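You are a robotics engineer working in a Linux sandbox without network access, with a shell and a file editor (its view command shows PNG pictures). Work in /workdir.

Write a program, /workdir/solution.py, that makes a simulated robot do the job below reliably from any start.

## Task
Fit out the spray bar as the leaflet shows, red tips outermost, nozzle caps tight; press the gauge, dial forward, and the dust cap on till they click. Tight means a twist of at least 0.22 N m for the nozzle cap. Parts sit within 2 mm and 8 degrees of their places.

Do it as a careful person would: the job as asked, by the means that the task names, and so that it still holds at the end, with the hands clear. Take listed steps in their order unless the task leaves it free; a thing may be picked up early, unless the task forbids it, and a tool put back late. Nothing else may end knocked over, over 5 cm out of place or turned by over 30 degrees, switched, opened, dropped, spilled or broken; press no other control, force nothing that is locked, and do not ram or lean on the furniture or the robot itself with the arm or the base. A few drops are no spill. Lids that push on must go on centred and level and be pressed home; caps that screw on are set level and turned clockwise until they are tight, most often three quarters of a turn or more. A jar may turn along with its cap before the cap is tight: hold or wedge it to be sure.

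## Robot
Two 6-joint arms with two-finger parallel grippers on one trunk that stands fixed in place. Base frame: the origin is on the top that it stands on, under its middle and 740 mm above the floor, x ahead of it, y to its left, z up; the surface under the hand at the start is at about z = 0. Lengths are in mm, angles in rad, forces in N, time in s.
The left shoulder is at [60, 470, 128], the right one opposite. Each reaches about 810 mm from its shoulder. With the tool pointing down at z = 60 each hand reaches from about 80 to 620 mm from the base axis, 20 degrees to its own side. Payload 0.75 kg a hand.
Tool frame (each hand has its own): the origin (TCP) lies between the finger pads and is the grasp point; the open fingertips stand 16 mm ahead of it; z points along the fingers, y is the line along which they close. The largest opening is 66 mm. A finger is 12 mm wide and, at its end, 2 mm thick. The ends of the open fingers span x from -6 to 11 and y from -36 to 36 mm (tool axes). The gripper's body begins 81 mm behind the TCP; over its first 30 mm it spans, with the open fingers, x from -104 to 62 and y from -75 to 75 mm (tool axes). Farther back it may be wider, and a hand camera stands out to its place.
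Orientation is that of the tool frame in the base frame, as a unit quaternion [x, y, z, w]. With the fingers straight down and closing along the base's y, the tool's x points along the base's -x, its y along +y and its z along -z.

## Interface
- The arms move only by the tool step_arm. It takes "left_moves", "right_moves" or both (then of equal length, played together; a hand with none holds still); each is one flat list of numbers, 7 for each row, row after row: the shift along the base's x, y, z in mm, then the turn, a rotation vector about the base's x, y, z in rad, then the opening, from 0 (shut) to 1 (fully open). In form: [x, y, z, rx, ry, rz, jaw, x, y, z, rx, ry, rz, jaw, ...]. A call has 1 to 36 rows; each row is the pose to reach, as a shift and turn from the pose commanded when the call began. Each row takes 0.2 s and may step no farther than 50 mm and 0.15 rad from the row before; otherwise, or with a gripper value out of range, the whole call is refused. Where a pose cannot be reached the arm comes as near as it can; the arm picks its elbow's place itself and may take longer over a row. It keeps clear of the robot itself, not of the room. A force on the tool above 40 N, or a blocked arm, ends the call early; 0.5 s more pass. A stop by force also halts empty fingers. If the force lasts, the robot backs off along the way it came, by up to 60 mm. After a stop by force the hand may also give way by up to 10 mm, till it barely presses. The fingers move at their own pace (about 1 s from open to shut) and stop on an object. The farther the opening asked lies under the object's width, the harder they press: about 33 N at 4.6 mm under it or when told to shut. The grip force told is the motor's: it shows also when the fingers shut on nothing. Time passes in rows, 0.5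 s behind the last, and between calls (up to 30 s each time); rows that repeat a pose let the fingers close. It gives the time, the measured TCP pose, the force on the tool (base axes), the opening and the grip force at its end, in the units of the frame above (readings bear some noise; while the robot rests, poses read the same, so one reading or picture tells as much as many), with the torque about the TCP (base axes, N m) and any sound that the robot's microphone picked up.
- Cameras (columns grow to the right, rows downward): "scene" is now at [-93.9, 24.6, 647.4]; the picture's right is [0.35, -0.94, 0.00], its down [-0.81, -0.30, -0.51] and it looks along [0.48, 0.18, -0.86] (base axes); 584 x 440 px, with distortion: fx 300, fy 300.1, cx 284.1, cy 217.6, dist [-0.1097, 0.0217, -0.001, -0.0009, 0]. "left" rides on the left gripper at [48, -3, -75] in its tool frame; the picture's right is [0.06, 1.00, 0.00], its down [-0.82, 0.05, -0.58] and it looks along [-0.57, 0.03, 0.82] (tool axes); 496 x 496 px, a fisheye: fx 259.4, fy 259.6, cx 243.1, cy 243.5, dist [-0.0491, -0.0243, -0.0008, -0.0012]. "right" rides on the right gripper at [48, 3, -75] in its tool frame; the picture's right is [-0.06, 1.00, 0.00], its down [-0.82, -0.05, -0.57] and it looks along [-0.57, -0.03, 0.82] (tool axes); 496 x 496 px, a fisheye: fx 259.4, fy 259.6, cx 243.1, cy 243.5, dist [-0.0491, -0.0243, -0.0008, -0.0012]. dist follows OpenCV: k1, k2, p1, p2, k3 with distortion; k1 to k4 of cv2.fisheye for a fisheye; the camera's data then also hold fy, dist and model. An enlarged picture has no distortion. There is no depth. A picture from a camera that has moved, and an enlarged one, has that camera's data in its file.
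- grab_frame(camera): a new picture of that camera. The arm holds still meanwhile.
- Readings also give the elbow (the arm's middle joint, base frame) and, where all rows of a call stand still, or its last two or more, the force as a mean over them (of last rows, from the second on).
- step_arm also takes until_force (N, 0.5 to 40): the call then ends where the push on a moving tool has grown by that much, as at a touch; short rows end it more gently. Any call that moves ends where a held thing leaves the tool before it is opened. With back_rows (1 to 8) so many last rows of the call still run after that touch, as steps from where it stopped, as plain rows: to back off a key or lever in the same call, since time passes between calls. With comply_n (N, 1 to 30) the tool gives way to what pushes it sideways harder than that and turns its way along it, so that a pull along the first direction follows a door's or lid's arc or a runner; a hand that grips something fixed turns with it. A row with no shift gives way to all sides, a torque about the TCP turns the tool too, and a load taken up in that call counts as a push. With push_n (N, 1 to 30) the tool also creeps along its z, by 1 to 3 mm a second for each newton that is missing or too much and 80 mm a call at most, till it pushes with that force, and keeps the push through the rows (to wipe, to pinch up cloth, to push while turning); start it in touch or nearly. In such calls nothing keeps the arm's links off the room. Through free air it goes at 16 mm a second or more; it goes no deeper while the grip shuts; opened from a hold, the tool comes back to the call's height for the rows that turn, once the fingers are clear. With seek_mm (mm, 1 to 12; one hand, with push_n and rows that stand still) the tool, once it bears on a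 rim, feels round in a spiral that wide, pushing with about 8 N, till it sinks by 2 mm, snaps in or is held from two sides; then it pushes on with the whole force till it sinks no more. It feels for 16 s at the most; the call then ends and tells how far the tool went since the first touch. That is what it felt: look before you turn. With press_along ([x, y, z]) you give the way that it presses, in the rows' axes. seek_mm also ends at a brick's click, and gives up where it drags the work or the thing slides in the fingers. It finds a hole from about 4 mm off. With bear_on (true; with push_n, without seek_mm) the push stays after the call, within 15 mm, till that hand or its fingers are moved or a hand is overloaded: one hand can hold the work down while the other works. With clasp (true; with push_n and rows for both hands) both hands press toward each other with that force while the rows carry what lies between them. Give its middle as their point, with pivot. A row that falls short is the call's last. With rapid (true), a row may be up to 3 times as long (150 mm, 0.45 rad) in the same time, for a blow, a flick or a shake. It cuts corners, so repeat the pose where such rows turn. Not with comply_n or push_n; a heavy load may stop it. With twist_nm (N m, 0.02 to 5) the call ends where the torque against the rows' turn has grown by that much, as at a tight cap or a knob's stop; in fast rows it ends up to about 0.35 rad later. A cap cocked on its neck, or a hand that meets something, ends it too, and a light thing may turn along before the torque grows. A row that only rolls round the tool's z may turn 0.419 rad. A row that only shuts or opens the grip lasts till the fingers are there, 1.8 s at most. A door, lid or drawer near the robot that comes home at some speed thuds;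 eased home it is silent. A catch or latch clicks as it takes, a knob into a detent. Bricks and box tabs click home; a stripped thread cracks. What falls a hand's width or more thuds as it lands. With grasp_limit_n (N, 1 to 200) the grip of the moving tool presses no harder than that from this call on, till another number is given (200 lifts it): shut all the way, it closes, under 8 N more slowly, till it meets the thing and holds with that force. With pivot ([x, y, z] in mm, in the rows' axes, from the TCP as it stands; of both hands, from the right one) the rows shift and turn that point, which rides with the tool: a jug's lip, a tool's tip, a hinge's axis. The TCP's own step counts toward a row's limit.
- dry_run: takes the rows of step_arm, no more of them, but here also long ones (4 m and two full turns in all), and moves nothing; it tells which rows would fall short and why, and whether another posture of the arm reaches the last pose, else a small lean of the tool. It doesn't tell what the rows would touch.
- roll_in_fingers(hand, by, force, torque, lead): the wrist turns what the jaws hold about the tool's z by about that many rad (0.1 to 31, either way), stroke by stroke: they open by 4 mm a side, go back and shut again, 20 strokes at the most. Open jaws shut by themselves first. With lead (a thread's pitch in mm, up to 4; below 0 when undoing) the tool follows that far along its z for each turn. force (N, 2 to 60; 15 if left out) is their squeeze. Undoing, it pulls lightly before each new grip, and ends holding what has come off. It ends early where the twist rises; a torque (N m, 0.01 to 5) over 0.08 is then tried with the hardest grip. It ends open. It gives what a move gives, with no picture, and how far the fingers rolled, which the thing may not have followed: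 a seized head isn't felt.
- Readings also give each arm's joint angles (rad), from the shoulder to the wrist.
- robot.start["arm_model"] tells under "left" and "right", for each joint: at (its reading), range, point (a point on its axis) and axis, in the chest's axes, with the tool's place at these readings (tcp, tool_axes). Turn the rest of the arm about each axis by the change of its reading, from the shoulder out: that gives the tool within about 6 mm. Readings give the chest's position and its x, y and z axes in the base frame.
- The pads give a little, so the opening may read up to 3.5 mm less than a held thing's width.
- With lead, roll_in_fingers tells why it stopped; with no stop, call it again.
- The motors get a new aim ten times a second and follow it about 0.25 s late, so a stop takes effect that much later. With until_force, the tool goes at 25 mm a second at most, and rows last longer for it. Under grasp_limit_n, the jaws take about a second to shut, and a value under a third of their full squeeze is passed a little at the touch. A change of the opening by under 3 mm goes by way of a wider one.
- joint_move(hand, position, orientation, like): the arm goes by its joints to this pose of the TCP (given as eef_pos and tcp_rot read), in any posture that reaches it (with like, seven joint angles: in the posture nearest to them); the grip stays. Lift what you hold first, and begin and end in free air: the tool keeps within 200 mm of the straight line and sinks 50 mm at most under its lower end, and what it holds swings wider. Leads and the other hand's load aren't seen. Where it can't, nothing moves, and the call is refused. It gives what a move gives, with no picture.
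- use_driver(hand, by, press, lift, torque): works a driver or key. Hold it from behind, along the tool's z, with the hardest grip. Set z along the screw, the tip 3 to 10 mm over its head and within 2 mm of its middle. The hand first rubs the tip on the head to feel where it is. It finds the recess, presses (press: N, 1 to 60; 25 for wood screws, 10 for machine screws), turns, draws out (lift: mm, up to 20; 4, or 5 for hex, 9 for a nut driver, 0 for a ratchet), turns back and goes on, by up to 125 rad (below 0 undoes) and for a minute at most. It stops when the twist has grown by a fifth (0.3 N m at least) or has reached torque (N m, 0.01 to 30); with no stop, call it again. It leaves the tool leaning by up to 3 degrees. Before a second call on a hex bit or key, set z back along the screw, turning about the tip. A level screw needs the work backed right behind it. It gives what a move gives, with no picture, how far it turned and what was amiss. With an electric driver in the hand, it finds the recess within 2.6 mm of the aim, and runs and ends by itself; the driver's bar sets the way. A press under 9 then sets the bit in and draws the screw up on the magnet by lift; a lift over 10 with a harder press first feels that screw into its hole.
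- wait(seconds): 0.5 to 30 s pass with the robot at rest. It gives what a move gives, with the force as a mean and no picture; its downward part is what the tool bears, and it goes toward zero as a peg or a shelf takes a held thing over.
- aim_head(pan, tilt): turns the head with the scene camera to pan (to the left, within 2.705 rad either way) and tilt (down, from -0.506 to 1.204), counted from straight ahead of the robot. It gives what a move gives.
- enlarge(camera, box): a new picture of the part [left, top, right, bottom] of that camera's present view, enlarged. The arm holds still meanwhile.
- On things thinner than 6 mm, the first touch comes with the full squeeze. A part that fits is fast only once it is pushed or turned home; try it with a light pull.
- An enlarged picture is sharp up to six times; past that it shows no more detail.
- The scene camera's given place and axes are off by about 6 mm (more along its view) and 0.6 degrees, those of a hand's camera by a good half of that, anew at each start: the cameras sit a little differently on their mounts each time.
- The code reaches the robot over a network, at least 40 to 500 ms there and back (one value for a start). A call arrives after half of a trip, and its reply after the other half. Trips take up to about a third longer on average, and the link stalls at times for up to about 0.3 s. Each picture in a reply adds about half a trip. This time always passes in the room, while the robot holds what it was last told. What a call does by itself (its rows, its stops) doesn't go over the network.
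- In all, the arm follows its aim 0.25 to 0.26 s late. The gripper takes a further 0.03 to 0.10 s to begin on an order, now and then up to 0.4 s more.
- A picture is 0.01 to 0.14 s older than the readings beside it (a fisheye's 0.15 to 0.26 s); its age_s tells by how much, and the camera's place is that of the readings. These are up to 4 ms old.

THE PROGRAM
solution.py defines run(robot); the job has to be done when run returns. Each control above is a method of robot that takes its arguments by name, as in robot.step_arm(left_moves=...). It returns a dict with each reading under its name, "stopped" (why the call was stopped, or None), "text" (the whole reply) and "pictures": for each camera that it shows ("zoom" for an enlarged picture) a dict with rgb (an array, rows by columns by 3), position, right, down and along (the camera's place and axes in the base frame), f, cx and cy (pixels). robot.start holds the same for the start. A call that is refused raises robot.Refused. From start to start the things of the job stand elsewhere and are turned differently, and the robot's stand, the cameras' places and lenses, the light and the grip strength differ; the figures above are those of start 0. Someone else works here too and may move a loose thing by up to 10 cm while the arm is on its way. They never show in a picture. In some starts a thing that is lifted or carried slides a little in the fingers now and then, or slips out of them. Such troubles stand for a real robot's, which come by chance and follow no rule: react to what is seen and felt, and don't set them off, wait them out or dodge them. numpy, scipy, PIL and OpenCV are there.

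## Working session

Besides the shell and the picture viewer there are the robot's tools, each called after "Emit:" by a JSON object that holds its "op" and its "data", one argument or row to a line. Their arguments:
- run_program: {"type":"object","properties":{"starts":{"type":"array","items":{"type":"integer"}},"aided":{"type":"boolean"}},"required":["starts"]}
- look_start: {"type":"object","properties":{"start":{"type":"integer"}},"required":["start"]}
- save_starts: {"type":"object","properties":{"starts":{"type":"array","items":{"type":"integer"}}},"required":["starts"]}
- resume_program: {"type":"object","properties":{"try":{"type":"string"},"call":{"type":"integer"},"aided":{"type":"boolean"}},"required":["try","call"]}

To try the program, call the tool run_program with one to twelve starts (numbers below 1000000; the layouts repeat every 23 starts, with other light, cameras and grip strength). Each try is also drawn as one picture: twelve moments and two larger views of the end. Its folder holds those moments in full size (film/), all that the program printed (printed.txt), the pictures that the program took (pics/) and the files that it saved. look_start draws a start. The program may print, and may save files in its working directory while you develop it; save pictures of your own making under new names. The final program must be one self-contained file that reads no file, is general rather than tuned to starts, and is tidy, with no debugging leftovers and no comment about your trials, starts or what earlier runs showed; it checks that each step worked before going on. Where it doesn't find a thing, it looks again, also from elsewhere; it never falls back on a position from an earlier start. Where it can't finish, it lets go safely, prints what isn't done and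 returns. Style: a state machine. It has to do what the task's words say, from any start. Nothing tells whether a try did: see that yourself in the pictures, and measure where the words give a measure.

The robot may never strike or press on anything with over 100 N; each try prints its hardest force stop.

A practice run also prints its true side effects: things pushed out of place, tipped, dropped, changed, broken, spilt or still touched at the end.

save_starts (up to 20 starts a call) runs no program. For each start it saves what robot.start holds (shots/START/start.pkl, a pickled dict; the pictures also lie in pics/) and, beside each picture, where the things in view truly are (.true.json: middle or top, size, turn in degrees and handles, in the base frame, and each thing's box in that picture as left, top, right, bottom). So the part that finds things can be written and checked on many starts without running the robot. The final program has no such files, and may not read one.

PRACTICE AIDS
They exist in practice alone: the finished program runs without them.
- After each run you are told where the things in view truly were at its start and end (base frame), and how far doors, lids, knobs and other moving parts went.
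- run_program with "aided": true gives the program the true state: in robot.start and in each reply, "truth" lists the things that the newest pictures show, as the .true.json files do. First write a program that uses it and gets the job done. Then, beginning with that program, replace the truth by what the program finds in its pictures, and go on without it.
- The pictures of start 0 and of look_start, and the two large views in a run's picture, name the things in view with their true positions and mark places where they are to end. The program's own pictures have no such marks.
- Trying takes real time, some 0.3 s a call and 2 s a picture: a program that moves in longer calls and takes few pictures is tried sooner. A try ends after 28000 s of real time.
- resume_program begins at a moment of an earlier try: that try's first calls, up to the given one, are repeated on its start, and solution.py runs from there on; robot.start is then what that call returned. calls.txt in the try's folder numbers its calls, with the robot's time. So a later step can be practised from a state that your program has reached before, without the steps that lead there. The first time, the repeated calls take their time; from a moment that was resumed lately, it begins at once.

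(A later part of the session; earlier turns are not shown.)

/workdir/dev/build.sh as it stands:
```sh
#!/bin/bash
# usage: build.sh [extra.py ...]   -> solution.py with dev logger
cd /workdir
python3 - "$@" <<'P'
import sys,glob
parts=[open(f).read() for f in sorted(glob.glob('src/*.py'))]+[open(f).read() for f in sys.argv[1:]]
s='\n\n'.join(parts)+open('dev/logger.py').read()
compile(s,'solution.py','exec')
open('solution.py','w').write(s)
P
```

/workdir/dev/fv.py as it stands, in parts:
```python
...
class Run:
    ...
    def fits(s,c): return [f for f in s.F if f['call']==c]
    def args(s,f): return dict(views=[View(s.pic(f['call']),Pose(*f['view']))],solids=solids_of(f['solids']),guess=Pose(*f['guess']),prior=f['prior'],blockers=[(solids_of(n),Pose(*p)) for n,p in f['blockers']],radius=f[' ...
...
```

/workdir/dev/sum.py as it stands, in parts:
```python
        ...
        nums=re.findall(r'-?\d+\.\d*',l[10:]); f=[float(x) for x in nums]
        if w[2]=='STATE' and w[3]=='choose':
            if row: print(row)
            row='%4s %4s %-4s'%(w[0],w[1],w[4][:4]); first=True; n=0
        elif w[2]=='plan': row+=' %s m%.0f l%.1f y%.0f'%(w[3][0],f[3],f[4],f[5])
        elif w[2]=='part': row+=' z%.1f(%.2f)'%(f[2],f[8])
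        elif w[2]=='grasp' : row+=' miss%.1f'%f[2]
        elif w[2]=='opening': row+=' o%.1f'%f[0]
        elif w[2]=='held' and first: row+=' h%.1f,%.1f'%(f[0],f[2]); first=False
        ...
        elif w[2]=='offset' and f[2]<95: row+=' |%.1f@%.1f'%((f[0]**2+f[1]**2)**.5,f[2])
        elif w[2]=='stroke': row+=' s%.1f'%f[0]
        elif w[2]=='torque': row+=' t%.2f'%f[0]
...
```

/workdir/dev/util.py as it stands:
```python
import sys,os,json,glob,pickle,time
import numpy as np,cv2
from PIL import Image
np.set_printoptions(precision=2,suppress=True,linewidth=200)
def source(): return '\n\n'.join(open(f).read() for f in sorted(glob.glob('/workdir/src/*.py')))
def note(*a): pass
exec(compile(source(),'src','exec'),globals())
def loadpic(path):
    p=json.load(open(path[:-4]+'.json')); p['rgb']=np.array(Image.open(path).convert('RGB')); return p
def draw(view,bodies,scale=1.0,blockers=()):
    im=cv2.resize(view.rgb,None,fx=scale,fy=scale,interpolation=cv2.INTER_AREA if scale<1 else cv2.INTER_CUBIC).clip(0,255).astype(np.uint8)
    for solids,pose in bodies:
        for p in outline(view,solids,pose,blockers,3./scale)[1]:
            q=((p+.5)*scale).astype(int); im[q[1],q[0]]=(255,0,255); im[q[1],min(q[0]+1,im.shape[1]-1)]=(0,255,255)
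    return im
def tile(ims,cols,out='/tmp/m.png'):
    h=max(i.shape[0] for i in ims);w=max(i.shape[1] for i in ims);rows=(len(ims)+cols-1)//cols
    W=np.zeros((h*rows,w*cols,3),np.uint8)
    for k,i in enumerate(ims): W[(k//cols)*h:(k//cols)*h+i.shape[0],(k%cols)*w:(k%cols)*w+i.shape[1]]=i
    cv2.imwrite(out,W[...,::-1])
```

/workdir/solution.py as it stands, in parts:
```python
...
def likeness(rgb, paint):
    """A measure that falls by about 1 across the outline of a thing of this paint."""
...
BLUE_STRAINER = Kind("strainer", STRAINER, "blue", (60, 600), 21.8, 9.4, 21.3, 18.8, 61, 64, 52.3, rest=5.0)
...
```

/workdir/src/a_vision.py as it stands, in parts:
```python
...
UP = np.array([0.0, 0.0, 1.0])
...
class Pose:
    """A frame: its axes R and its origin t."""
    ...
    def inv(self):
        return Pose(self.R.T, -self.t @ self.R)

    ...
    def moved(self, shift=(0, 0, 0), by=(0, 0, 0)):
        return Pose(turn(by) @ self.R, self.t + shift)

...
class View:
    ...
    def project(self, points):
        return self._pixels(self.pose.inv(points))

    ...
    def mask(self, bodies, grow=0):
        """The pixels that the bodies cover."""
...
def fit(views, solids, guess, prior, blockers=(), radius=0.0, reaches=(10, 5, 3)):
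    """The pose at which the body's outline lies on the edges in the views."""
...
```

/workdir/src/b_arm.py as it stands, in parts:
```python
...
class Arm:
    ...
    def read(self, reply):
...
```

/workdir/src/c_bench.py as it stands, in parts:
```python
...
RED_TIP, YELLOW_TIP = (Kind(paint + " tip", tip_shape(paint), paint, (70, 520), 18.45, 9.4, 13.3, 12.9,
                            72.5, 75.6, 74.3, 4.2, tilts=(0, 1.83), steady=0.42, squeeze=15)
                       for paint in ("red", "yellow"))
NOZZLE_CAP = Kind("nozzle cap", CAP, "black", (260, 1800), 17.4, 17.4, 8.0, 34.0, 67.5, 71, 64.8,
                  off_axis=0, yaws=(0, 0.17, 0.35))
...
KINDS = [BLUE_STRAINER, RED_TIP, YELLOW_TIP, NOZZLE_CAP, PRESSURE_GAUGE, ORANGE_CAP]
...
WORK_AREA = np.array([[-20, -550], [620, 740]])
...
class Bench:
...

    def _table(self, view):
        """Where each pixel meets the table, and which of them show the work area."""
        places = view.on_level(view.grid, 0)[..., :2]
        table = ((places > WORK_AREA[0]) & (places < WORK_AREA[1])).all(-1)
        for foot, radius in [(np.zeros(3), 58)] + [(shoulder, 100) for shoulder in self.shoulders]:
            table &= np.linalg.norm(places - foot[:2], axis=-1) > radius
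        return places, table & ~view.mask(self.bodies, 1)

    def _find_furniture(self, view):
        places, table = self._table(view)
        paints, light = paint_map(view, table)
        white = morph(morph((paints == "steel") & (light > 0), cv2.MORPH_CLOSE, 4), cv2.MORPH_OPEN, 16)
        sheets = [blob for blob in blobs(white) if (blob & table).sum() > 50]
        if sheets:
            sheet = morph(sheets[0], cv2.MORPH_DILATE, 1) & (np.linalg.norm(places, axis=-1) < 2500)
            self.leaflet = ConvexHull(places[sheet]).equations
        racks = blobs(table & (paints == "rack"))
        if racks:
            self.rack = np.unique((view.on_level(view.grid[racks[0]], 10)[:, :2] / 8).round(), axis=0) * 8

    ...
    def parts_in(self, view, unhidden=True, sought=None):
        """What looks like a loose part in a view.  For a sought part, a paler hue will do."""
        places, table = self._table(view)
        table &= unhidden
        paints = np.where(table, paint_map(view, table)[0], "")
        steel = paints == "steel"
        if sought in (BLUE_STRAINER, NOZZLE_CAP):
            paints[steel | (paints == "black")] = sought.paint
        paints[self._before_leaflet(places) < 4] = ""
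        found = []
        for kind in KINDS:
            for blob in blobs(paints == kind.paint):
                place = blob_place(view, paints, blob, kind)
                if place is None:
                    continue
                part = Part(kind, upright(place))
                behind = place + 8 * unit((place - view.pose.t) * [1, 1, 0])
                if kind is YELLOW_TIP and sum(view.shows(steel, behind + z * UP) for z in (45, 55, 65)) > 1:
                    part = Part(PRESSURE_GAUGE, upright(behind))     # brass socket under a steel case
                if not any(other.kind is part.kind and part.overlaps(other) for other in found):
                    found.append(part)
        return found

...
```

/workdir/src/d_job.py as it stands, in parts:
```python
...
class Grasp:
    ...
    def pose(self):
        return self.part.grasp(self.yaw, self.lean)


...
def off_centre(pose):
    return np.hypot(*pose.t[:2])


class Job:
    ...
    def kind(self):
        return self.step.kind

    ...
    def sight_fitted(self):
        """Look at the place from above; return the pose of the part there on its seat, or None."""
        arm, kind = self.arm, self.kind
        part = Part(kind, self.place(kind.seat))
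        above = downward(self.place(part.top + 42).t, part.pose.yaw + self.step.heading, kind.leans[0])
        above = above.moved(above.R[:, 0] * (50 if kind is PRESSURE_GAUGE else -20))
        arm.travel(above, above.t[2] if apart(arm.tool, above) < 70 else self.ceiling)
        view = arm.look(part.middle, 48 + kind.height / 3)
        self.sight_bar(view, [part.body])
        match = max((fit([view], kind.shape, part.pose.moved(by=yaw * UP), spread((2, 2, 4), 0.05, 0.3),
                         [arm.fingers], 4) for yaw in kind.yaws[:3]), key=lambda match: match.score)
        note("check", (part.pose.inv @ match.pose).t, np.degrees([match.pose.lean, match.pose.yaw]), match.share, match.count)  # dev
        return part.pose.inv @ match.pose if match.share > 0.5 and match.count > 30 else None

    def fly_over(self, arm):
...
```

```bash
cd /workdir && python3 - <<'E'
def sub(path, old, new):
    s=open(path).read(); assert s.count(old)==1,(path,old,s.count(old)); open(path,'w').write(s.replace(old,new))
C='src/c_bench.py'
sub(C,'''        for foot, radius in [(np.zeros(3), 58)] + [(shoulder, 100) for shoulder in self.shoulders]:
            table &= np.linalg.norm(places - foot[:2], axis=-1) > radius
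        return places, table & ~view.mask(self.bodies, 1)
''','''        return places, table & (np.linalg.norm(places, axis=-1) > 58) & ~view.mask(self.bodies, 1)
''')
sub(C,'''    def _table(self, view):''','''    def _table(self, view, margin=0):''')
sub(C,'''((places > WORK_AREA[0]) & (places < WORK_AREA[1]))''','''((places > WORK_AREA[0] - margin) & (places < WORK_AREA[1] + margin))''')
sub(C,'''        places, table = self._table(view)
        table &= unhidden''','''        places, table = self._table(view, 90 if sought else 0)
        table &= unhidden''')
sub(C,'''For a sought part, a paler hue will do."""''','''A sought one may be paler, and farther out."""''')
E
cd dev && python3 an19.py 2>&1 | cut -c1-170 | grep -E "FALSE|MISS"; cat > an32.py <<'E'
from fv import *
# absence test: fit the next part's shape on check pictures of the same port
import re
for d in ('015_start0','015_start5','015_start15','015_start19'):
    R=Run(d); out=[]; seen=set()
    for f in R.F:
        if f['radius']==4 and isinstance(f['solids'],str) and f['call'] not in seen:
            seen.add(f['call']); a=R.args(f); g=a['guess']
            def test(kind,pose):
                m=max((fit(a['views'],kind.shape,Pose(pose.R,[*pose.t[:2],kind.seat]).moved(by=y*UP),a['prior'],a['blockers'],4) for y in kind.yaws[:3]),key=lambda m:m.score)
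                out.append('%s %.2f/%d'%(kind.name[0],m.share,m.count))
            if f['solids']=='strainer':
                test(RED_TIP,g); test(YELLOW_TIP,g)
            elif 'tip' in f['solids']: test(NOZZLE_CAP,g)
            elif f['solids']=='nozzle cap': pass
    print(d,sorted(out))
E
python3 an32.py
```

```text
4 True leaf [-6. -6. 38.] rack 107 1.3s 14 max dev 5  FALSE gauge [474. 260.  38.]
10 True leaf [4. 2. 3.] rack 109 1.0s 14 max dev 6  FALSE gauge [526. 153.  38.]
11 True leaf [12. 10. 73.] rack 119 1.0s 14 max dev 5  FALSE nozzle cap [602. 653.   9.]
14 True leaf [-6. -6. -5.] rack 112 1.0s 14 max dev 6  FALSE gauge [557. 669.  38.]
15 True leaf [8. 7. 7.] rack 106 1.1s 14 max dev 5  FALSE nozzle cap [ 597. -143.    9.] FALSE nozzle cap [599. -17.   9.] FALSE gauge [563. 645.  38.]
015_start0 ['n 0.22/24', 'n 0.32/34', 'n 0.34/37', 'n 0.35/39', 'r 0.39/22', 'r 0.42/24', 'r 0.49/25', 'r 0.56/30', 'y 0.27/14', 'y 0.31/17', 'y 0.32/18', 'y 0.34/19']
015_start5 ['n 0.27/28', 'n 0.28/30', 'n 0.31/33', 'r 0.45/23', 'r 0.47/27', 'r 0.51/28', 'r 0.61/33', 'y 0.24/12', 'y 0.26/14', 'y 0.27/15', 'y 0.29/16']
015_start15 ['n 0.25/27', 'n 0.29/32', 'n 0.36/37', 'n 0.38/43', 'r 0.39/21', 'r 0.39/22', 'r 0.50/29', 'r 0.51/24', 'y 0.29/15', 'y 0.30/16', 'y 0.31/17', 'y 0.33/19']
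015_start19 ['n 0.26/30', 'n 0.28/33', 'n 0.31/33', 'r 0.33/20', 'r 0.33/20', 'r 0.40/23', 'r 0.49/27', 'y 0.21/12', 'y 0.26/15', 'y 0.30/17', 'y 0.32/18']
```

```bash
cd /workdir/dev && cat > an32.py <<'E'
from fv import *
ims=[]
for d in ('015_start0','015_start5','015_start15','015_start19'):
    R=Run(d); out=[]; seen=set()
    for f in R.F:
        if f['radius']==4 and isinstance(f['solids'],str) and f['call'] not in seen:
            seen.add(f['call']); a=R.args(f); g=a['guess']; v=a['views'][0]
            def test(kind,tag):
                P=Pose(g.R,[*g.t[:2],kind.seat])
                m=max((fit(a['views'],kind.shape,P.moved(by=y*UP),a['prior'],a['blockers'],4) for y in kind.yaws[:3]),key=lambda m:m.score)
                o=P.inv@m.pose
                out.append('%s%s %.2f/%d %.1f@%.1f'%(tag,kind.name[0],m.share,m.count,off_centre(o),o.t[2]))
                if kind is RED_TIP and len(ims)<12 and (tag=='+' or m.share>.48): ims.append(draw(v,[(kind.shape,m.pose)],2,a['blockers'])[330:660,330:660])
            if f['solids']=='strainer': test(RED_TIP,'-')
            test([k for k in KINDS if k.name==f['solids']][0],'+')
    print(d,sorted(out))
tile(ims,4)
E
python3 an32.py
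```

```text
015_start0 ['+g 0.79/92 0.3@-0.1', '+n 0.92/108 0.7@-0.7', '+n 0.93/113 0.5@-0.7', '+n 0.93/116 0.7@-0.0', '+n 0.94/112 0.5@-0.1', '+r 0.74/35 0.9@1.6', '+r 0.80/35 1.0@1.1', '+s 0.73/49 0.7@-0.1', '+s 0.74/48 0.4@0.9', '+s 0.76/50 0.6@1.4', '+s 0.82/53 0.6@0.4', '+y 0.78/39 0.8@0.8', '+y 0.79/38 0.5@0.4', '-r 0.39/22 1.0@1.3', '-r 0.42/24 1.1@2.2', '-r 0.49/25 0.9@-1.0', '-r 0.56/30 0.6@-1.5']
015_start5 ['+r 0.82/37 1.0@2.5', '+s 0.71/45 0.9@0.5', '+s 0.81/52 0.9@0.5', '+s 0.89/57 0.8@0.7', '+s 0.92/60 0.7@1.8', '+y 0.83/39 0.2@2.9', '+y 0.92/44 0.9@1.9', '-r 0.45/23 0.7@-1.2', '-r 0.47/27 0.9@0.8', '-r 0.51/28 1.0@2.2', '-r 0.61/33 0.7@-1.3']
015_start15 ['+n 0.76/87 0.2@-0.3', '+n 0.82/97 0.5@-0.1', '+n 0.89/108 0.9@-0.3', '+r 0.78/40 1.0@1.3', '+r 0.82/40 1.2@3.6', '+s 0.77/50 0.5@1.0', '+s 0.78/52 0.6@0.8', '+s 0.80/52 0.6@1.4', '+s 0.82/51 0.6@2.3', '+y 0.78/36 0.4@0.8', '+y 0.92/45 0.8@2.2', '-r 0.39/21 0.4@-2.1', '-r 0.39/22 0.8@-0.8', '-r 0.50/29 1.2@2.6', '-r 0.51/24 0.6@-1.1']
015_start19 ['+r 0.76/39 1.0@3.4', '+s 0.76/51 0.5@0.7', '+s 0.81/55 0.6@2.3', '+s 0.82/55 0.4@1.8', '+s 0.90/60 0.7@1.6', '+y 0.73/38 0.8@1.6', '+y 0.79/38 0.3@0.6', '-r 0.33/20 0.8@0.0', '-r 0.33/20 1.0@1.6', '-r 0.40/23 1.1@1.7', '-r 0.49/27 0.6@-1.6']
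```

View /tmp/m.png

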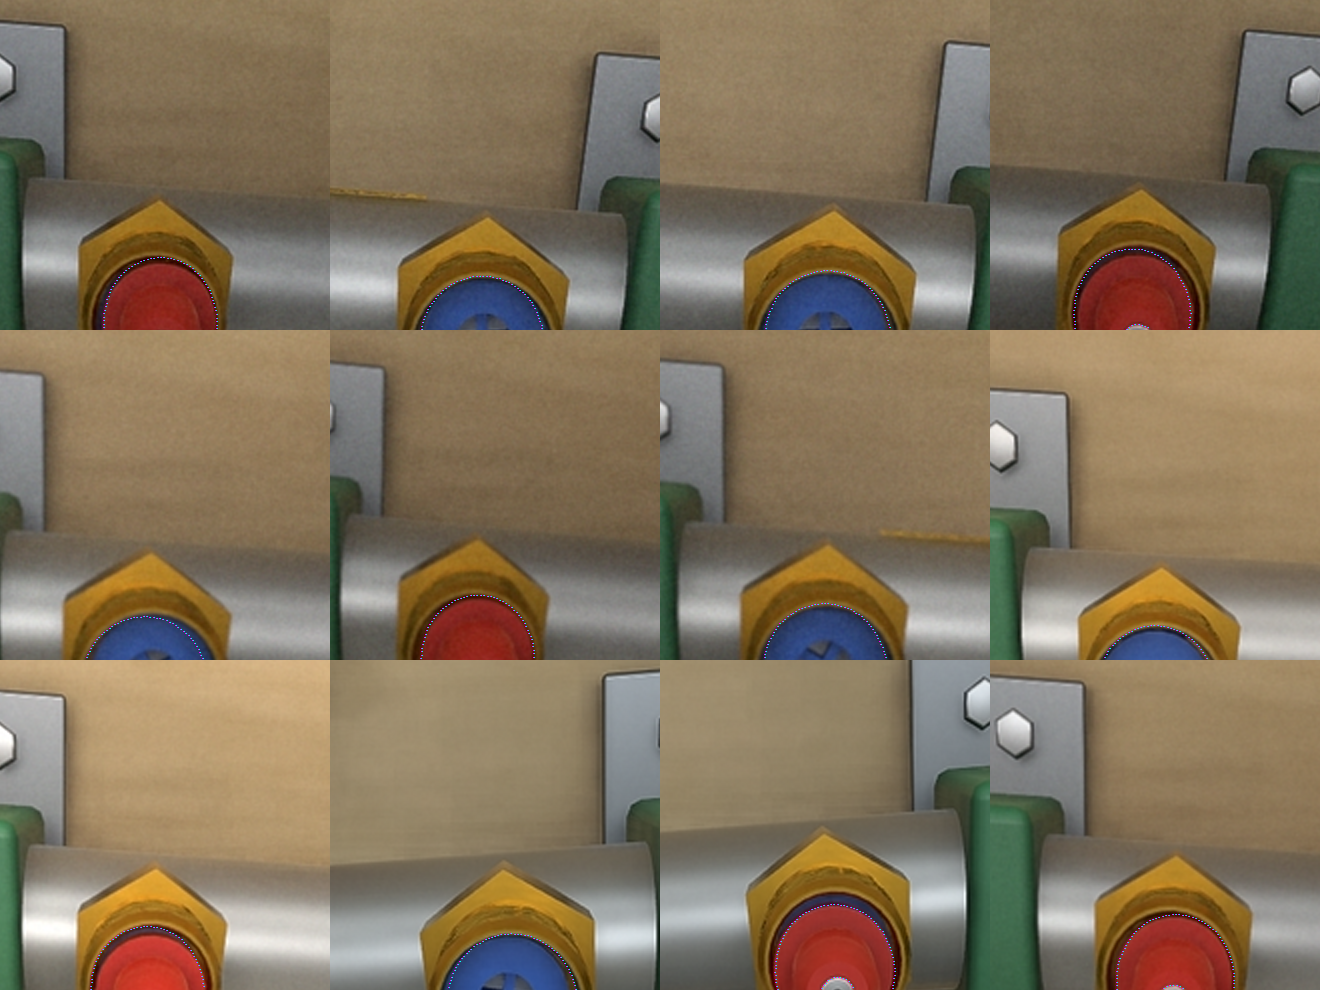

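```bash
cd /workdir && python3 - <<'E'
def sub(path, old, new):
    s=open(path).read(); assert s.count(old)==1,(path,old,s.count(old)); open(path,'w').write(s.replace(old,new))
D='src/d_job.py'
sub(D,'''        return part.pose.inv @ match.pose if match.share > 0.5 and match.count > 30 else None
''','''        bare = kind is not BLUE_STRAINER and np.median(likeness(view.rgb[view.mask([part.body])], "blue")) > 0.4
        return part.pose.inv @ match.pose if match.share > 0.52 and match.count > 20 and not bare else None
''')
s=open('dev/sum.py').read()
s=s.replace("if w[2]=='STATE' and w[3]=='choose':","if w[2]=='STATE' and w[3] in ('search','unscrew'): row+=' '+w[3].upper()\n        elif w[2]=='STATE' and w[3]=='survey':")
s=s.replace("elif w[2]=='part': row+=' z%.1f(%.2f)'%(f[2],f[8])","elif w[2]=='replan':\n            if (w[3][0],f[1])!=pl: row+=' >%s m%.0f l%.1f y%.0f'%(w[3][0],f[0],f[1],f[2])\n        elif w[2]=='part': row+=' z%.0f%s(%.2f)'%(f[2],'' if f[6]<8 else 'T%.0f'%f[6],f[8])")
s=s.replace("(w[3][0],f[3],f[4],f[5])","(w[3][0],f[3],f[4],f[5]); pl=(w[3][0],f[4])")
s=s.replace("elif w[2]=='opening': row+=' o%.1f'%f[0]","elif w[2]=='opening' and ' o' not in row: row+=' o%.1f'%f[0]")
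s=s.replace("row+=' s%.1f'%f[0]","row=re.sub(r' s[0-9.]+$','',row)+' s%.1f'%f[0]")
s=s.replace("re.findall(r'-?\\d+\\.\\d*',l[10:])","re.findall(r'-?\\d+\\.\\d*(?:e[-+]\\d+)?',l[10:])")
open('dev/sum.py','w').write(s)
E
cd dev; cat > an32.py <<'E'
from fv import *
for d in ('015_start0','015_start5','015_start15','015_start19'):
    R=Run(d); out=[]; seen=set()
    for f in R.F:
        if f['radius']==4 and isinstance(f['solids'],str) and f['call'] not in seen:
            seen.add(f['call']); a=R.args(f); g=a['guess']; v=a['views'][0]
            k=RED_TIP if f['solids']=='strainer' else [k for k in KINDS if k.name==f['solids']][0]
            out.append('%s %.2f'%(f['solids'][0],np.median(likeness(v.rgb[v.mask([(k.shape,Pose(g.R,[*g.t[:2],k.seat]))])],'blue'))))
    print(d,sorted(out))
E
python3 an32.py; cd ..
dev/build.sh && python3 -m pyflakes solution.py 2>&1 | head
```

```text
015_start0 ['g -0.09', 'n -0.01', 'n -0.02', 'n -0.02', 'n -0.02', 'r -1.12', 'r -1.12', 's 0.73', 's 0.73', 's 0.76', 's 0.76', 'y -1.01', 'y -1.03']
015_start5 ['r -1.17', 's 0.69', 's 0.70', 's 0.72', 's 0.74', 'y -1.03', 'y -1.03']
015_start15 ['n -0.06', 'n -0.07', 'n -0.10', 'r -1.05', 'r -1.17', 's 0.68', 's 0.70', 's 0.71', 's 0.77', 'y -1.02', 'y -1.05']
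015_start19 ['r -1.14', 's 0.73', 's 0.74', 's 0.76', 's 0.77', 'y -1.04', 'y -1.05']
python3.13: No module named pyflakes
```

Emit:
{"op": "run_program", "data": {
  "starts": [6,15],
  "aided": true
}}

```text
start 6: the program ran to its end; ended at 1077 s after 670 calls; force stops 0; side effects: none; picture: runs/018_start6/film.png
truly, at the start (base frame, mm): blue strainer middle [177.0, 319.0, 16.0], turned -125.0 degrees; blue strainer middle [148.0, 278.0, 16.0], turned -125.0 degrees; blue strainer middle [120.0, 237.0, 16.0], turned -125.0 degrees; blue strainer middle [91.0, 196.0, 16.0], turned -125.0 degrees; red cone tip middle [165.0, 137.0, 10.0], turned -123.0 degrees; yellow cone tip middle [120.0, -47.0, 10.0], turned -81.0 degrees; yellow cone tip middle [180.0, -55.0, 10.0], turned -64.0 degrees; red cone tip middle [234.0, 33.0, 10.0], turned -120.0 degrees; nozzle cap middle [151.0, -177.0, 9.0], turned -62.0 degrees; nozzle cap middle [356.0, -16.0, 9.0], turned -61.0 degrees; nozzle cap middle [261.0, -148.0, 9.0], turned -106.0 degrees; nozzle cap middle [261.0, -214.0, 9.0], turned -99.0 degrees; pressure gauge middle [272.0, 404.0, 38.0], turned -117.0 degrees; orange dust cap middle [177.0, 381.0, 9.0], turned -72.0 degrees; leaflet middle [478.0, 406.0, 133.0], turned -86.0 degrees; strainer rack middle [134.0, 257.0, 7.0], turned -125.0 degrees
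truly, at the end (base frame, mm): blue strainer middle [300.0, 114.0, 63.0], turned -68.0 degrees; blue strainer middle [300.0, 186.0, 63.0], turned -57.0 degrees; blue strainer middle [300.0, 258.0, 63.0], turned -52.0 degrees; red cone tip middle [300.0, 258.0, 83.0], turned -46.0 degrees; yellow cone tip middle [300.0, 115.0, 83.0], turned -5.0 degrees; yellow cone tip middle [300.0, 186.0, 83.0], turned 14.0 degrees; red cone tip middle [300.0, 42.0, 83.0], turned -104.0 degrees; nozzle cap middle [300.0, 186.0, 74.0], turned -5.0 degrees; nozzle cap middle [300.0, 42.0, 74.0], turned -106.0 degrees; nozzle cap middle [300.0, 258.0, 74.0], turned -29.0 degrees; nozzle cap middle [300.0, 114.0, 74.0], turned -11.0 degrees; pressure gauge middle [300.0, 326.0, 98.0], turned -90.0 degrees; orange dust cap middle [300.0, -26.0, 69.0], turned -162.0 degrees; leaflet middle [478.0, 406.0, 133.0], turned -86.0 degrees; strainer rack middle [135.0, 260.0, 7.0], turned -124.0 degrees

start 15: the program ran to its end; ended at 1160 s after 748 calls; force stops 1, the hardest at 40 N; side effects: none; picture: runs/018_start15/film.png
truly, at the start (base frame, mm): blue strainer middle [217.0, 270.0, 16.0], turned -118.0 degrees; blue strainer middle [194.0, 226.0, 16.0], turned -118.0 degrees; blue strainer middle [171.0, 182.0, 16.0], turned -118.0 degrees; blue strainer middle [147.0, 138.0, 16.0], turned -118.0 degrees; red cone tip middle [251.0, -103.0, 10.0], turned -65.0 degrees; yellow cone tip middle [123.0, -139.0, 10.0], turned -110.0 degrees; yellow cone tip middle [113.0, -183.0, 10.0], turned -118.0 degrees; red cone tip middle [191.0, -35.0, 10.0], turned -87.0 degrees; nozzle cap middle [108.0, -249.0, 9.0], turned -55.0 degrees; nozzle cap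 middle [253.0, -205.0, 9.0], turned -57.0 degrees; nozzle cap middle [404.0, -233.0, 9.0], turned -70.0 degrees; nozzle cap middle [329.0, -360.0, 9.0], turned -74.0 degrees; pressure gauge middle [282.0, 340.0, 38.0], turned -110.0 degrees; orange dust cap middle [82.0, 345.0, 9.0], turned -119.0 degrees; leaflet middle [559.0, 372.0, 133.0], turned -74.0 degrees; strainer rack middle [182.0, 204.0, 7.0], turned -118.0 degrees
truly, at the end (base frame, mm): blue strainer middle [300.0, 14.0, 63.0], turned -75.0 degrees; blue strainer middle [300.0, 158.0, 63.0], turned -54.0 degrees; blue strainer middle [301.0, -58.0, 63.0], turned 163.0 degrees; blue strainer middle [300.0, 86.0, 63.0], turned -43.0 degrees; red cone tip middle [299.0, -58.0, 83.0], turned 114.0 degrees; yellow cone tip middle [301.0, 87.0, 83.0], turned -35.0 degrees; yellow cone tip middle [300.0, 14.0, 83.0], turned -44.0 degrees; red cone tip middle [300.0, 158.0, 83.0], turned -13.0 degrees; nozzle cap middle [300.0, 158.0, 74.0], turned 2.0 degrees; nozzle cap middle [300.0, 86.0, 74.0], turned 30.0 degrees; nozzle cap middle [300.0, -58.0, 74.0], turned -165.0 degrees; nozzle cap middle [300.0, 14.0, 74.0], turned 45.0 degrees; pressure gauge middle [300.0, 226.0, 98.0], turned -90.0 degrees; orange dust cap middle [300.0, -126.0, 69.0], turned 167.0 degrees; leaflet middle [559.0, 372.0, 133.0], turned -74.0 degrees; strainer rack middle [182.0, 204.0, 7.0], turned -118.0 degrees
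nozzle cap: the right arm was stopped: stopped in row 1 (right hand): the force on the tool passed its limit at 40 N (the readings are from after the stop); the commanded pose is now the measured one
nozzle cap: it is not where it seemed to be
```

```bash
cd /workdir; python3 dev/sum.py runs/018_start6 runs/018_start15 | cut -c1-260
```

```text
runs/018_start6
  15   21 stra l m18 l0.0 y-75 z6(0.99) z6(0.92) miss-0.2 o17.9 h2.8,34.8 |0.6@82.0 |1.2@61.6 CHK 0.3@1.4 l0(0.88)
  43   60 red  l m22 l0.0 y-75 z-0(1.00) z0(0.93) miss-0.7 o11.8 h2.8,27.6 |0.2@83.4 |0.3@73.9 CHK 0.9@1.1 l1(0.55)
  70   97 stra l m18 l0.0 y-60 z6(0.99) z6(0.96) miss-0.1 o17.9 h3.7,34.4 |1.0@83.4 |0.6@59.4 CHK 0.6@1.4 l1(0.85)
  96  133 yell l m22 l0.0 y-75 z-1(1.00) z-0(0.99) miss1.4 o11.8 h2.5,26.0 |0.5@81.3 |0.9@74.2 CHK 0.9@2.2 l2(0.92)
 121  170 stra l m18 l0.0 y-45 z7(0.99) z6(0.96) miss1.2 o17.9 h0.9,31.8 |0.4@83.0 |1.0@61.1 CHK 0.3@1.4 l1(0.87)
 147  206 yell l m22 l0.0 y-90 z-2(1.00) z0(1.00) miss1.2 o11.8 h3.4,24.5 |0.6@82.9 |2.4@72.9 CHK 1.1@0.3 l1(0.89)
 175  245 stra l m18 l0.0 y-75 z6(0.99) z6(0.94) miss-0.2 o17.9 h1.3,33.0 |0.6@81.6 |1.2@60.6 CHK 0.8@1.5 l1(0.84)
 200  282 red  l m21 l0.0 y-15 z-1(0.98) z1(0.91) miss1.2 o11.8 h3.2,25.9 |0.6@81.1 |0.9@75.1 CHK 1.0@0.3 l1(0.80)
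 225  317 nozz r m14 l0.0 y60 z1(0.93) z2(0.85) miss1.0 o34.2 FERRY h-0.8,20.4
 248  352 nozz l m22 l0.0 y-75 z0(0.94) z1(0.86) miss-1.0 o33.9 h1.2,21.1 |0.6@79.7 |0.1@69.5 s19.1 t0.27 t0.35 CHK 0.4@0.2 l1(0.96)
 310  474 nozz r m14 l0.0 y75 z2(0.90) z2(0.84) miss-0.5 o33.3 FERRY h0.7,21.0
 333  509 nozz l m22 l0.0 y-75 z0(0.94) z1(0.81) miss1.4 o33.9 h-0.3,18.9 |0.6@83.0 |0.1@69.4 s19.1 t0.27 t0.33 CHK 0.0@-0.1 l2(0.84)
 391  624 nozz r m14 l0.0 y45 z2(0.95) z2(0.83) miss-0.8 o32.6 FERRY h0.2,21.4
 414  660 nozz l m22 l0.0 y-75 z-0(0.94) z0(0.80) miss0.6 o33.3 h-0.7,20.7 |0.8@83.5 |0.1@69.6 s19.1 t0.22 t0.29 t0.30 t0.36 CHK 0.6@0.0 l1(0.80)
 480  786 nozz r m3 l0.0 y180 z1(0.87) z1(0.72) miss1.3 o33.9 FERRY h0.7,20.5
 506  828 nozz l m22 l0.0 y-75 z0(0.96) z0(0.84) miss-0.7 o34.2 h-0.8,21.0 |0.8@82.7 |0.2@69.7 s19.2 t0.25 t0.37 CHK 0.7@-0.3 l2(0.82)
 569  953 gaug l m14 l0.3 y-15 z0(0.83) z0(0.91) miss-0.6 o49.0 h16.0,58.4 |0.3@80.0 |0.2@63.1 p8snap CHK 0.2@-0.4 l0(0.79)
 599  995 dust l m-0 l0.0 y-30 z1(1.00) >l m2 l-0.5 y-90 z0(1.00) miss1.2 o26.9 FERRY h-2.4,21.0
 645 1037 dust r m22 l0.0 y75 z2(0.99) z2(1.00) miss0.3 o26.9 h1.7,19.9 |0.6@82.5 |0.8@61.9 p8snap CHK 0.4@0.7 l0(0.94)
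runs/018_start15
  15   20 stra l m18 l0.0 y-60 z6(0.99) z7(0.89) miss-0.6 o17.8 h3.0,34.4 |0.4@82.8 |1.2@62.0 CHK 0.5@1.8 l0(0.84)
  43   56 red  l m22 l0.0 y-75 z-0(1.00) z0(0.95) miss-1.4 o11.8 h3.8,26.3 |0.1@83.0 |0.6@74.4 CHK 1.0@1.8 l1(0.80)
  71   93 stra l m18 l0.0 y-75 z6(0.99) z6(0.91) miss-0.7 o17.8 h3.1,34.8 |0.7@80.5 |0.9@59.6 CHK 0.1@1.9 l0(0.86)
 103  135 yell r m14 l0.0 y75 z-0(1.00) z2(0.99) miss1.3 o11.8 FERRY h1.7,25.6
 129  171 yell l m22 l0.0 y-90 z-1(1.00) z0(1.00) miss-1.4 o11.8 h3.8,26.2 |0.2@83.0 |0.6@74.4 CHK 0.7@3.7 l3(0.96)
 161  214 stra l m18 l0.0 y-45 z7(0.97) z6(0.85) miss-0.7 o17.8 h3.4,34.3 |1.0@81.6 |1.0@60.5 CHK 0.4@1.8 l0(0.78)
 190  251 yell r m14 l0.0 y75 z0(1.00) z2(0.97) miss0.0 o11.8 FERRY h1.8,25.8
 211  281 yell l m22 l0.0 y-90 z-1(1.00) z1(0.99) miss1.0 o11.8 h1.5,24.4 |0.3@80.3 |0.9@73.1 CHK 1.0@2.5 l2(0.83)
 238  319 stra l m10 l0.0 y-75 z6(0.99) z6(0.91) miss-0.0 o17.8 FERRY h1.3,34.1
 260  349 stra r m22 l0.0 y75 z2(0.96) z1(0.91) miss1.4 o17.8 h2.1,34.8 |0.5@82.5 |0.6@60.6 CHK 1.0@3.8 l0(0.81)
 288  389 red  r m17 l0.0 y180 z-1(1.00) z-4(0.76) miss-0.7 o11.8 h4.4,24.0 |1.0@81.2 |0.4@74.1 CHK 1.2@2.5 l1(0.77)
 320  437 nozz r m14 l0.0 y75 z2(0.88) z2(0.79) miss-0.2 o34.0 FERRY h0.5,20.9 !!the right arm was stopped: stopped in row 1 (right hand): th
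 344  472 nozz l m22 l0.0 y-75 z0(0.92) z-0(0.84) miss1.2 o33.7 h-0.8,17.9 |0.6@81.3 |0.1@69.5 s19.1 t0.21 t0.32 t0.35 CHK 0.3@0.0 l1(0.88)
 408  595 nozz r m14 l0.0 y30 z0(0.96) z0(0.00) !!it is not where it seemed to be
 419  610 nozz r m14 l0.0 y60 z1(0.94) z1(0.85) miss-0.2 o33.3 FERRY h0.2,20.8
 444  647 nozz l m22 l0.0 y-75 z1(0.96) z1(0.82) miss-0.3 o33.7 h0.2,20.7 |0.7@80.3 |0.1@69.5 s19.0 t0.24 t0.26 t0.36 CHK 0.0@0.5 l0(0.82)
 504  760 nozz r m14 l0.0 y30 z1(0.95) z2(0.78) miss0.0 o34.0 FERRY h0.2,21.0
 528  795 nozz l m22 l0.0 y-75 z0(0.96) z1(0.84) miss-0.8 o33.7 h0.1,22.4 |0.6@85.6 |0.1@69.6 s19.1 t0.22 t0.32 t0.38 CHK 0.1@-0.0 l2(0.92)
 596  919 nozz r m21 l0.0 y75 z1(0.94) z1(0.83) miss-0.6 o32.9 h-0.9,20.2 |0.3@82.7 |0.1@69.4 s19.0 t0.23 t0.29 t0.31 t0.23 t0.19 t0.21 t0.29 t0.35 CHK 0.1@0.3 l1(0.89)
 668 1049 gaug l m21 l0.3 y-0 z1(0.98) z0(0.98) miss1.0 o48.8 h13.3,56.1 |0.6@80.4 |0.7@63.1 p8snap CHK 0.1@-0.2 l0(0.90)
 694 1083 dust l m4 l-0.3 y-75 z1(0.97) z0(1.00) miss0.5 o26.6 FERRY h-1.0,20.5
 716 1116 dust r m22 l0.0 y75 z-0(0.99) z-1(0.99) miss-0.7 o26.6 h4.3,22.6 |1.2@82.3 |0.3@82.5 |0.5@65.9 p8snap CHK 0.3@0.9 l0(1.00)
```

View /workdir/runs/018_start15/film.png

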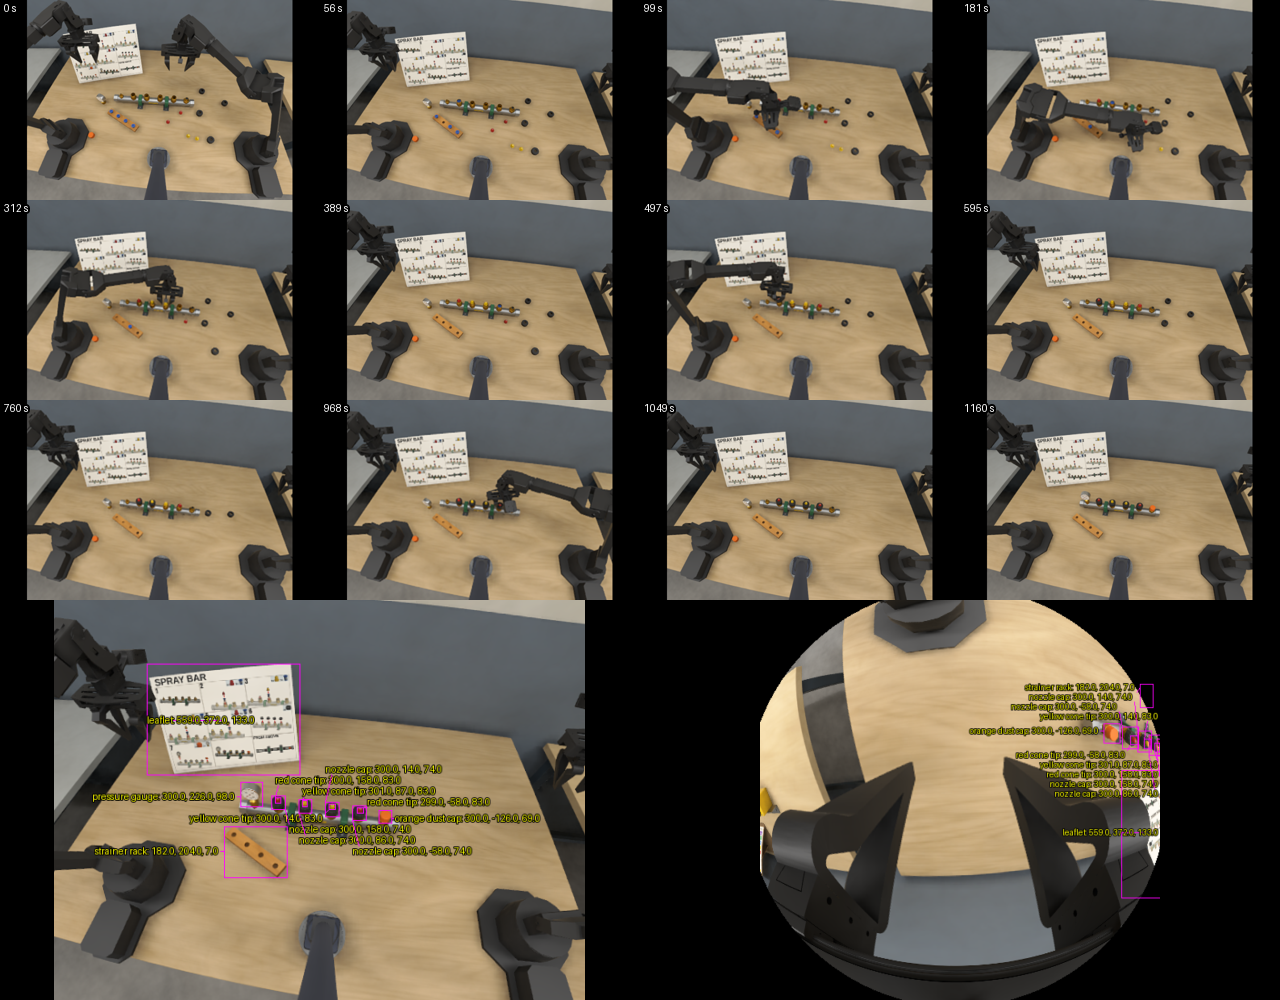

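```bash
cd /workdir && awk '$1>=326 && $1<=345' runs/018_start15/dev.txt | cut -c1-200; awk '$1>=408 && $1<=424' runs/018_start15/dev.txt | cut -c1-200; grep -n "check" runs/018_start6/dev.txt | sed -n 3,4p; cd dev; python3 - <<'E'
from fv import *
R=Run('018_start15')
for i in range(334,342):
    n,k,r=R.L[i]
    if n=='step_arm': print(i,len(k['right_moves'])//7,np.array(k['right_moves'][-7:]),r['right_eef_pos'],r['right_wrist_force'],r['right_opening'])
for i in (409,413,414,415,420):
    n,k,r=R.L[i]; print(i,n,[t['centre'] for t in r.get('truth',[]) if t['name']=='nozzle cap'])
E
```

```text
327   446 part [ 115.21 -245.1     1.64] [-0.37  0.03 -0.13] [  0.15 -10.24] 0.79 200
331   452 grasp miss [-0.2  -0.   -0.18 -0.01 -0.    0.  ]
332   453 opening 34.00
333   454 STATE ferry nozzle cap
334   454 ferry to [130. -30.   0.] 75.00 (np.float64(0.010000000000000009), np.float64(0.36376054168386174))
336   458 held [ 0.46  0.01 20.86] [-0.18 -0.27  0.13] 1.00 150
339   462 set down at [130.14 -29.27  -0.98] 0.38 -0.99
340   463 STOPPED stopped in row 1 (right hand): the force on the tool passed its limit at 40 N (the readings are from after the stop); the commanded pose is now the measured one
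340   463 TROUBLE the right arm was stopped: stopped in row 1 (right hand): the force on the tool passed its limit at 40 N (the readings are from after the stop); the commanded pose is now the measure
340   463 STATE recover nozzle cap
343   467 STATE withdraw nozzle cap
344   472 STATE survey nozzle cap
345   472 STATE choose nozzle cap
408   595 STATE survey nozzle cap
409   595 STATE choose nozzle cap
410   595 STATE inspect nozzle cap
410   595 plan right [ 410.07 -227.27    0.  ] 13.92 0.00 30.00
412   600 part [ 411.86 -227.23    0.44] [1.79 0.03 0.44] [0.17 5.09] 0.96 107
413   600 replan right 13.92 0.00 30.00
413   600 STATE grasp nozzle cap
415   603 part [ 411.86 -227.23    0.44] [0. 0. 0.] [0.   5.09] 0.00 0
415   603 TROUBLE it is not where it seemed to be
415   603 STATE recover nozzle cap
418   607 STATE withdraw nozzle cap
419   610 STATE survey nozzle cap
420   610 STATE choose nozzle cap
421   610 STATE inspect nozzle cap
421   610 plan right [ 258.87 -199.49    0.  ] 13.89 0.00 60.00
423   616 part [ 260.3  -199.76    1.09] [ 1.43 -0.26  1.09] [  0.15 -11.53] 0.94 104
424   616 replan right 13.85 0.00 45.00
424   616 STATE grasp nozzle cap
55: 64    89 STATE check red tip
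57: 69    94 check [-0.78 -0.48  1.08] [ 1.   -0.94] 0.55 24
335 11 [ 16.66 215.47  89.9   -0.02   0.     0.     0.  ] [128.7, -41.4, 140.7] [-3.1, -16.9, -4.4] 34.0
337 6 [   1.99   -6.03 -107.32   -0.02    0.     -0.01    0.  ] [131.7, -43.6, 38.6] [0.6, 3.3, 5.9] 34.0
338 3 [-0.62 -0.63 -7.85  0.02  0.    0.    0.  ] [131.0, -44.5, 31.5] [1.4, 3.4, 5.3] 34.0
339 4 [  0.14  -2.26 -22.73  -0.02   0.     0.     0.  ] [131.4, -43.6, 20.0] [-0.1, 0.4, 21.0] 33.7
340 1 [0.   0.   0.   0.   0.   0.   0.79] [132.7, -45.0, 16.2] [0.3, -4.2, -1.5] 38.9
341 2 [ 0.    0.    0.   -0.    0.    0.    0.79] [132.8, -45.2, 16.4] [-0.1, -5.2, -2.0] 51.8
409 grab_frame [[300.0, 158.0, 74.0], [253.0, -205.0, 9.0], [404.0, -233.0, 9.0], [329.0, -360.0, 9.0]]
413 dry_run [[300.0, 158.0, 74.0], [253.0, -205.0, 9.0], [404.0, -233.0, 9.0], [329.0, -360.0, 9.0]]
414 step_arm [[300.0, 158.0, 74.0], [253.0, -205.0, 9.0], [334.0, -229.0, 9.0], [329.0, -360.0, 9.0]]
415 enlarge [[300.0, 158.0, 74.0], [253.0, -205.0, 9.0], [319.0, -228.0, 9.0], [329.0, -360.0, 9.0]]
420 grab_frame [[300.0, 158.0, 74.0], [253.0, -205.0, 9.0], [319.0, -228.0, 9.0], [329.0, -360.0, 9.0]]
```

```bash
cd /workdir/dev && python3 - <<'E'
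from fv import *
R=Run('018_start6'); ims=[]
for c in (69,224):
    for f in R.fits(c):
        if f['solids']=='red tip':
            a=R.args(f); v=a['views'][0]; p=(v.project(Pose(*f['pose'])([0,0,8]))*3).astype(int)
            ims.append(draw(v,[(a['solids'],Pose(*f['pose']))],3,a['blockers'])[p[1]-200:p[1]+200,p[0]-200:p[0]+200])
            l=likeness(v.rgb,'red'); im=cv2.resize(np.clip(128+100*l,0,255).astype(np.uint8),None,fx=3,fy=3)[p[1]-200:p[1]+200,p[0]-200:p[0]+200]
            ims.append(np.dstack([im]*3))
tile(ims,4)
E
```

```text
(no output)
```

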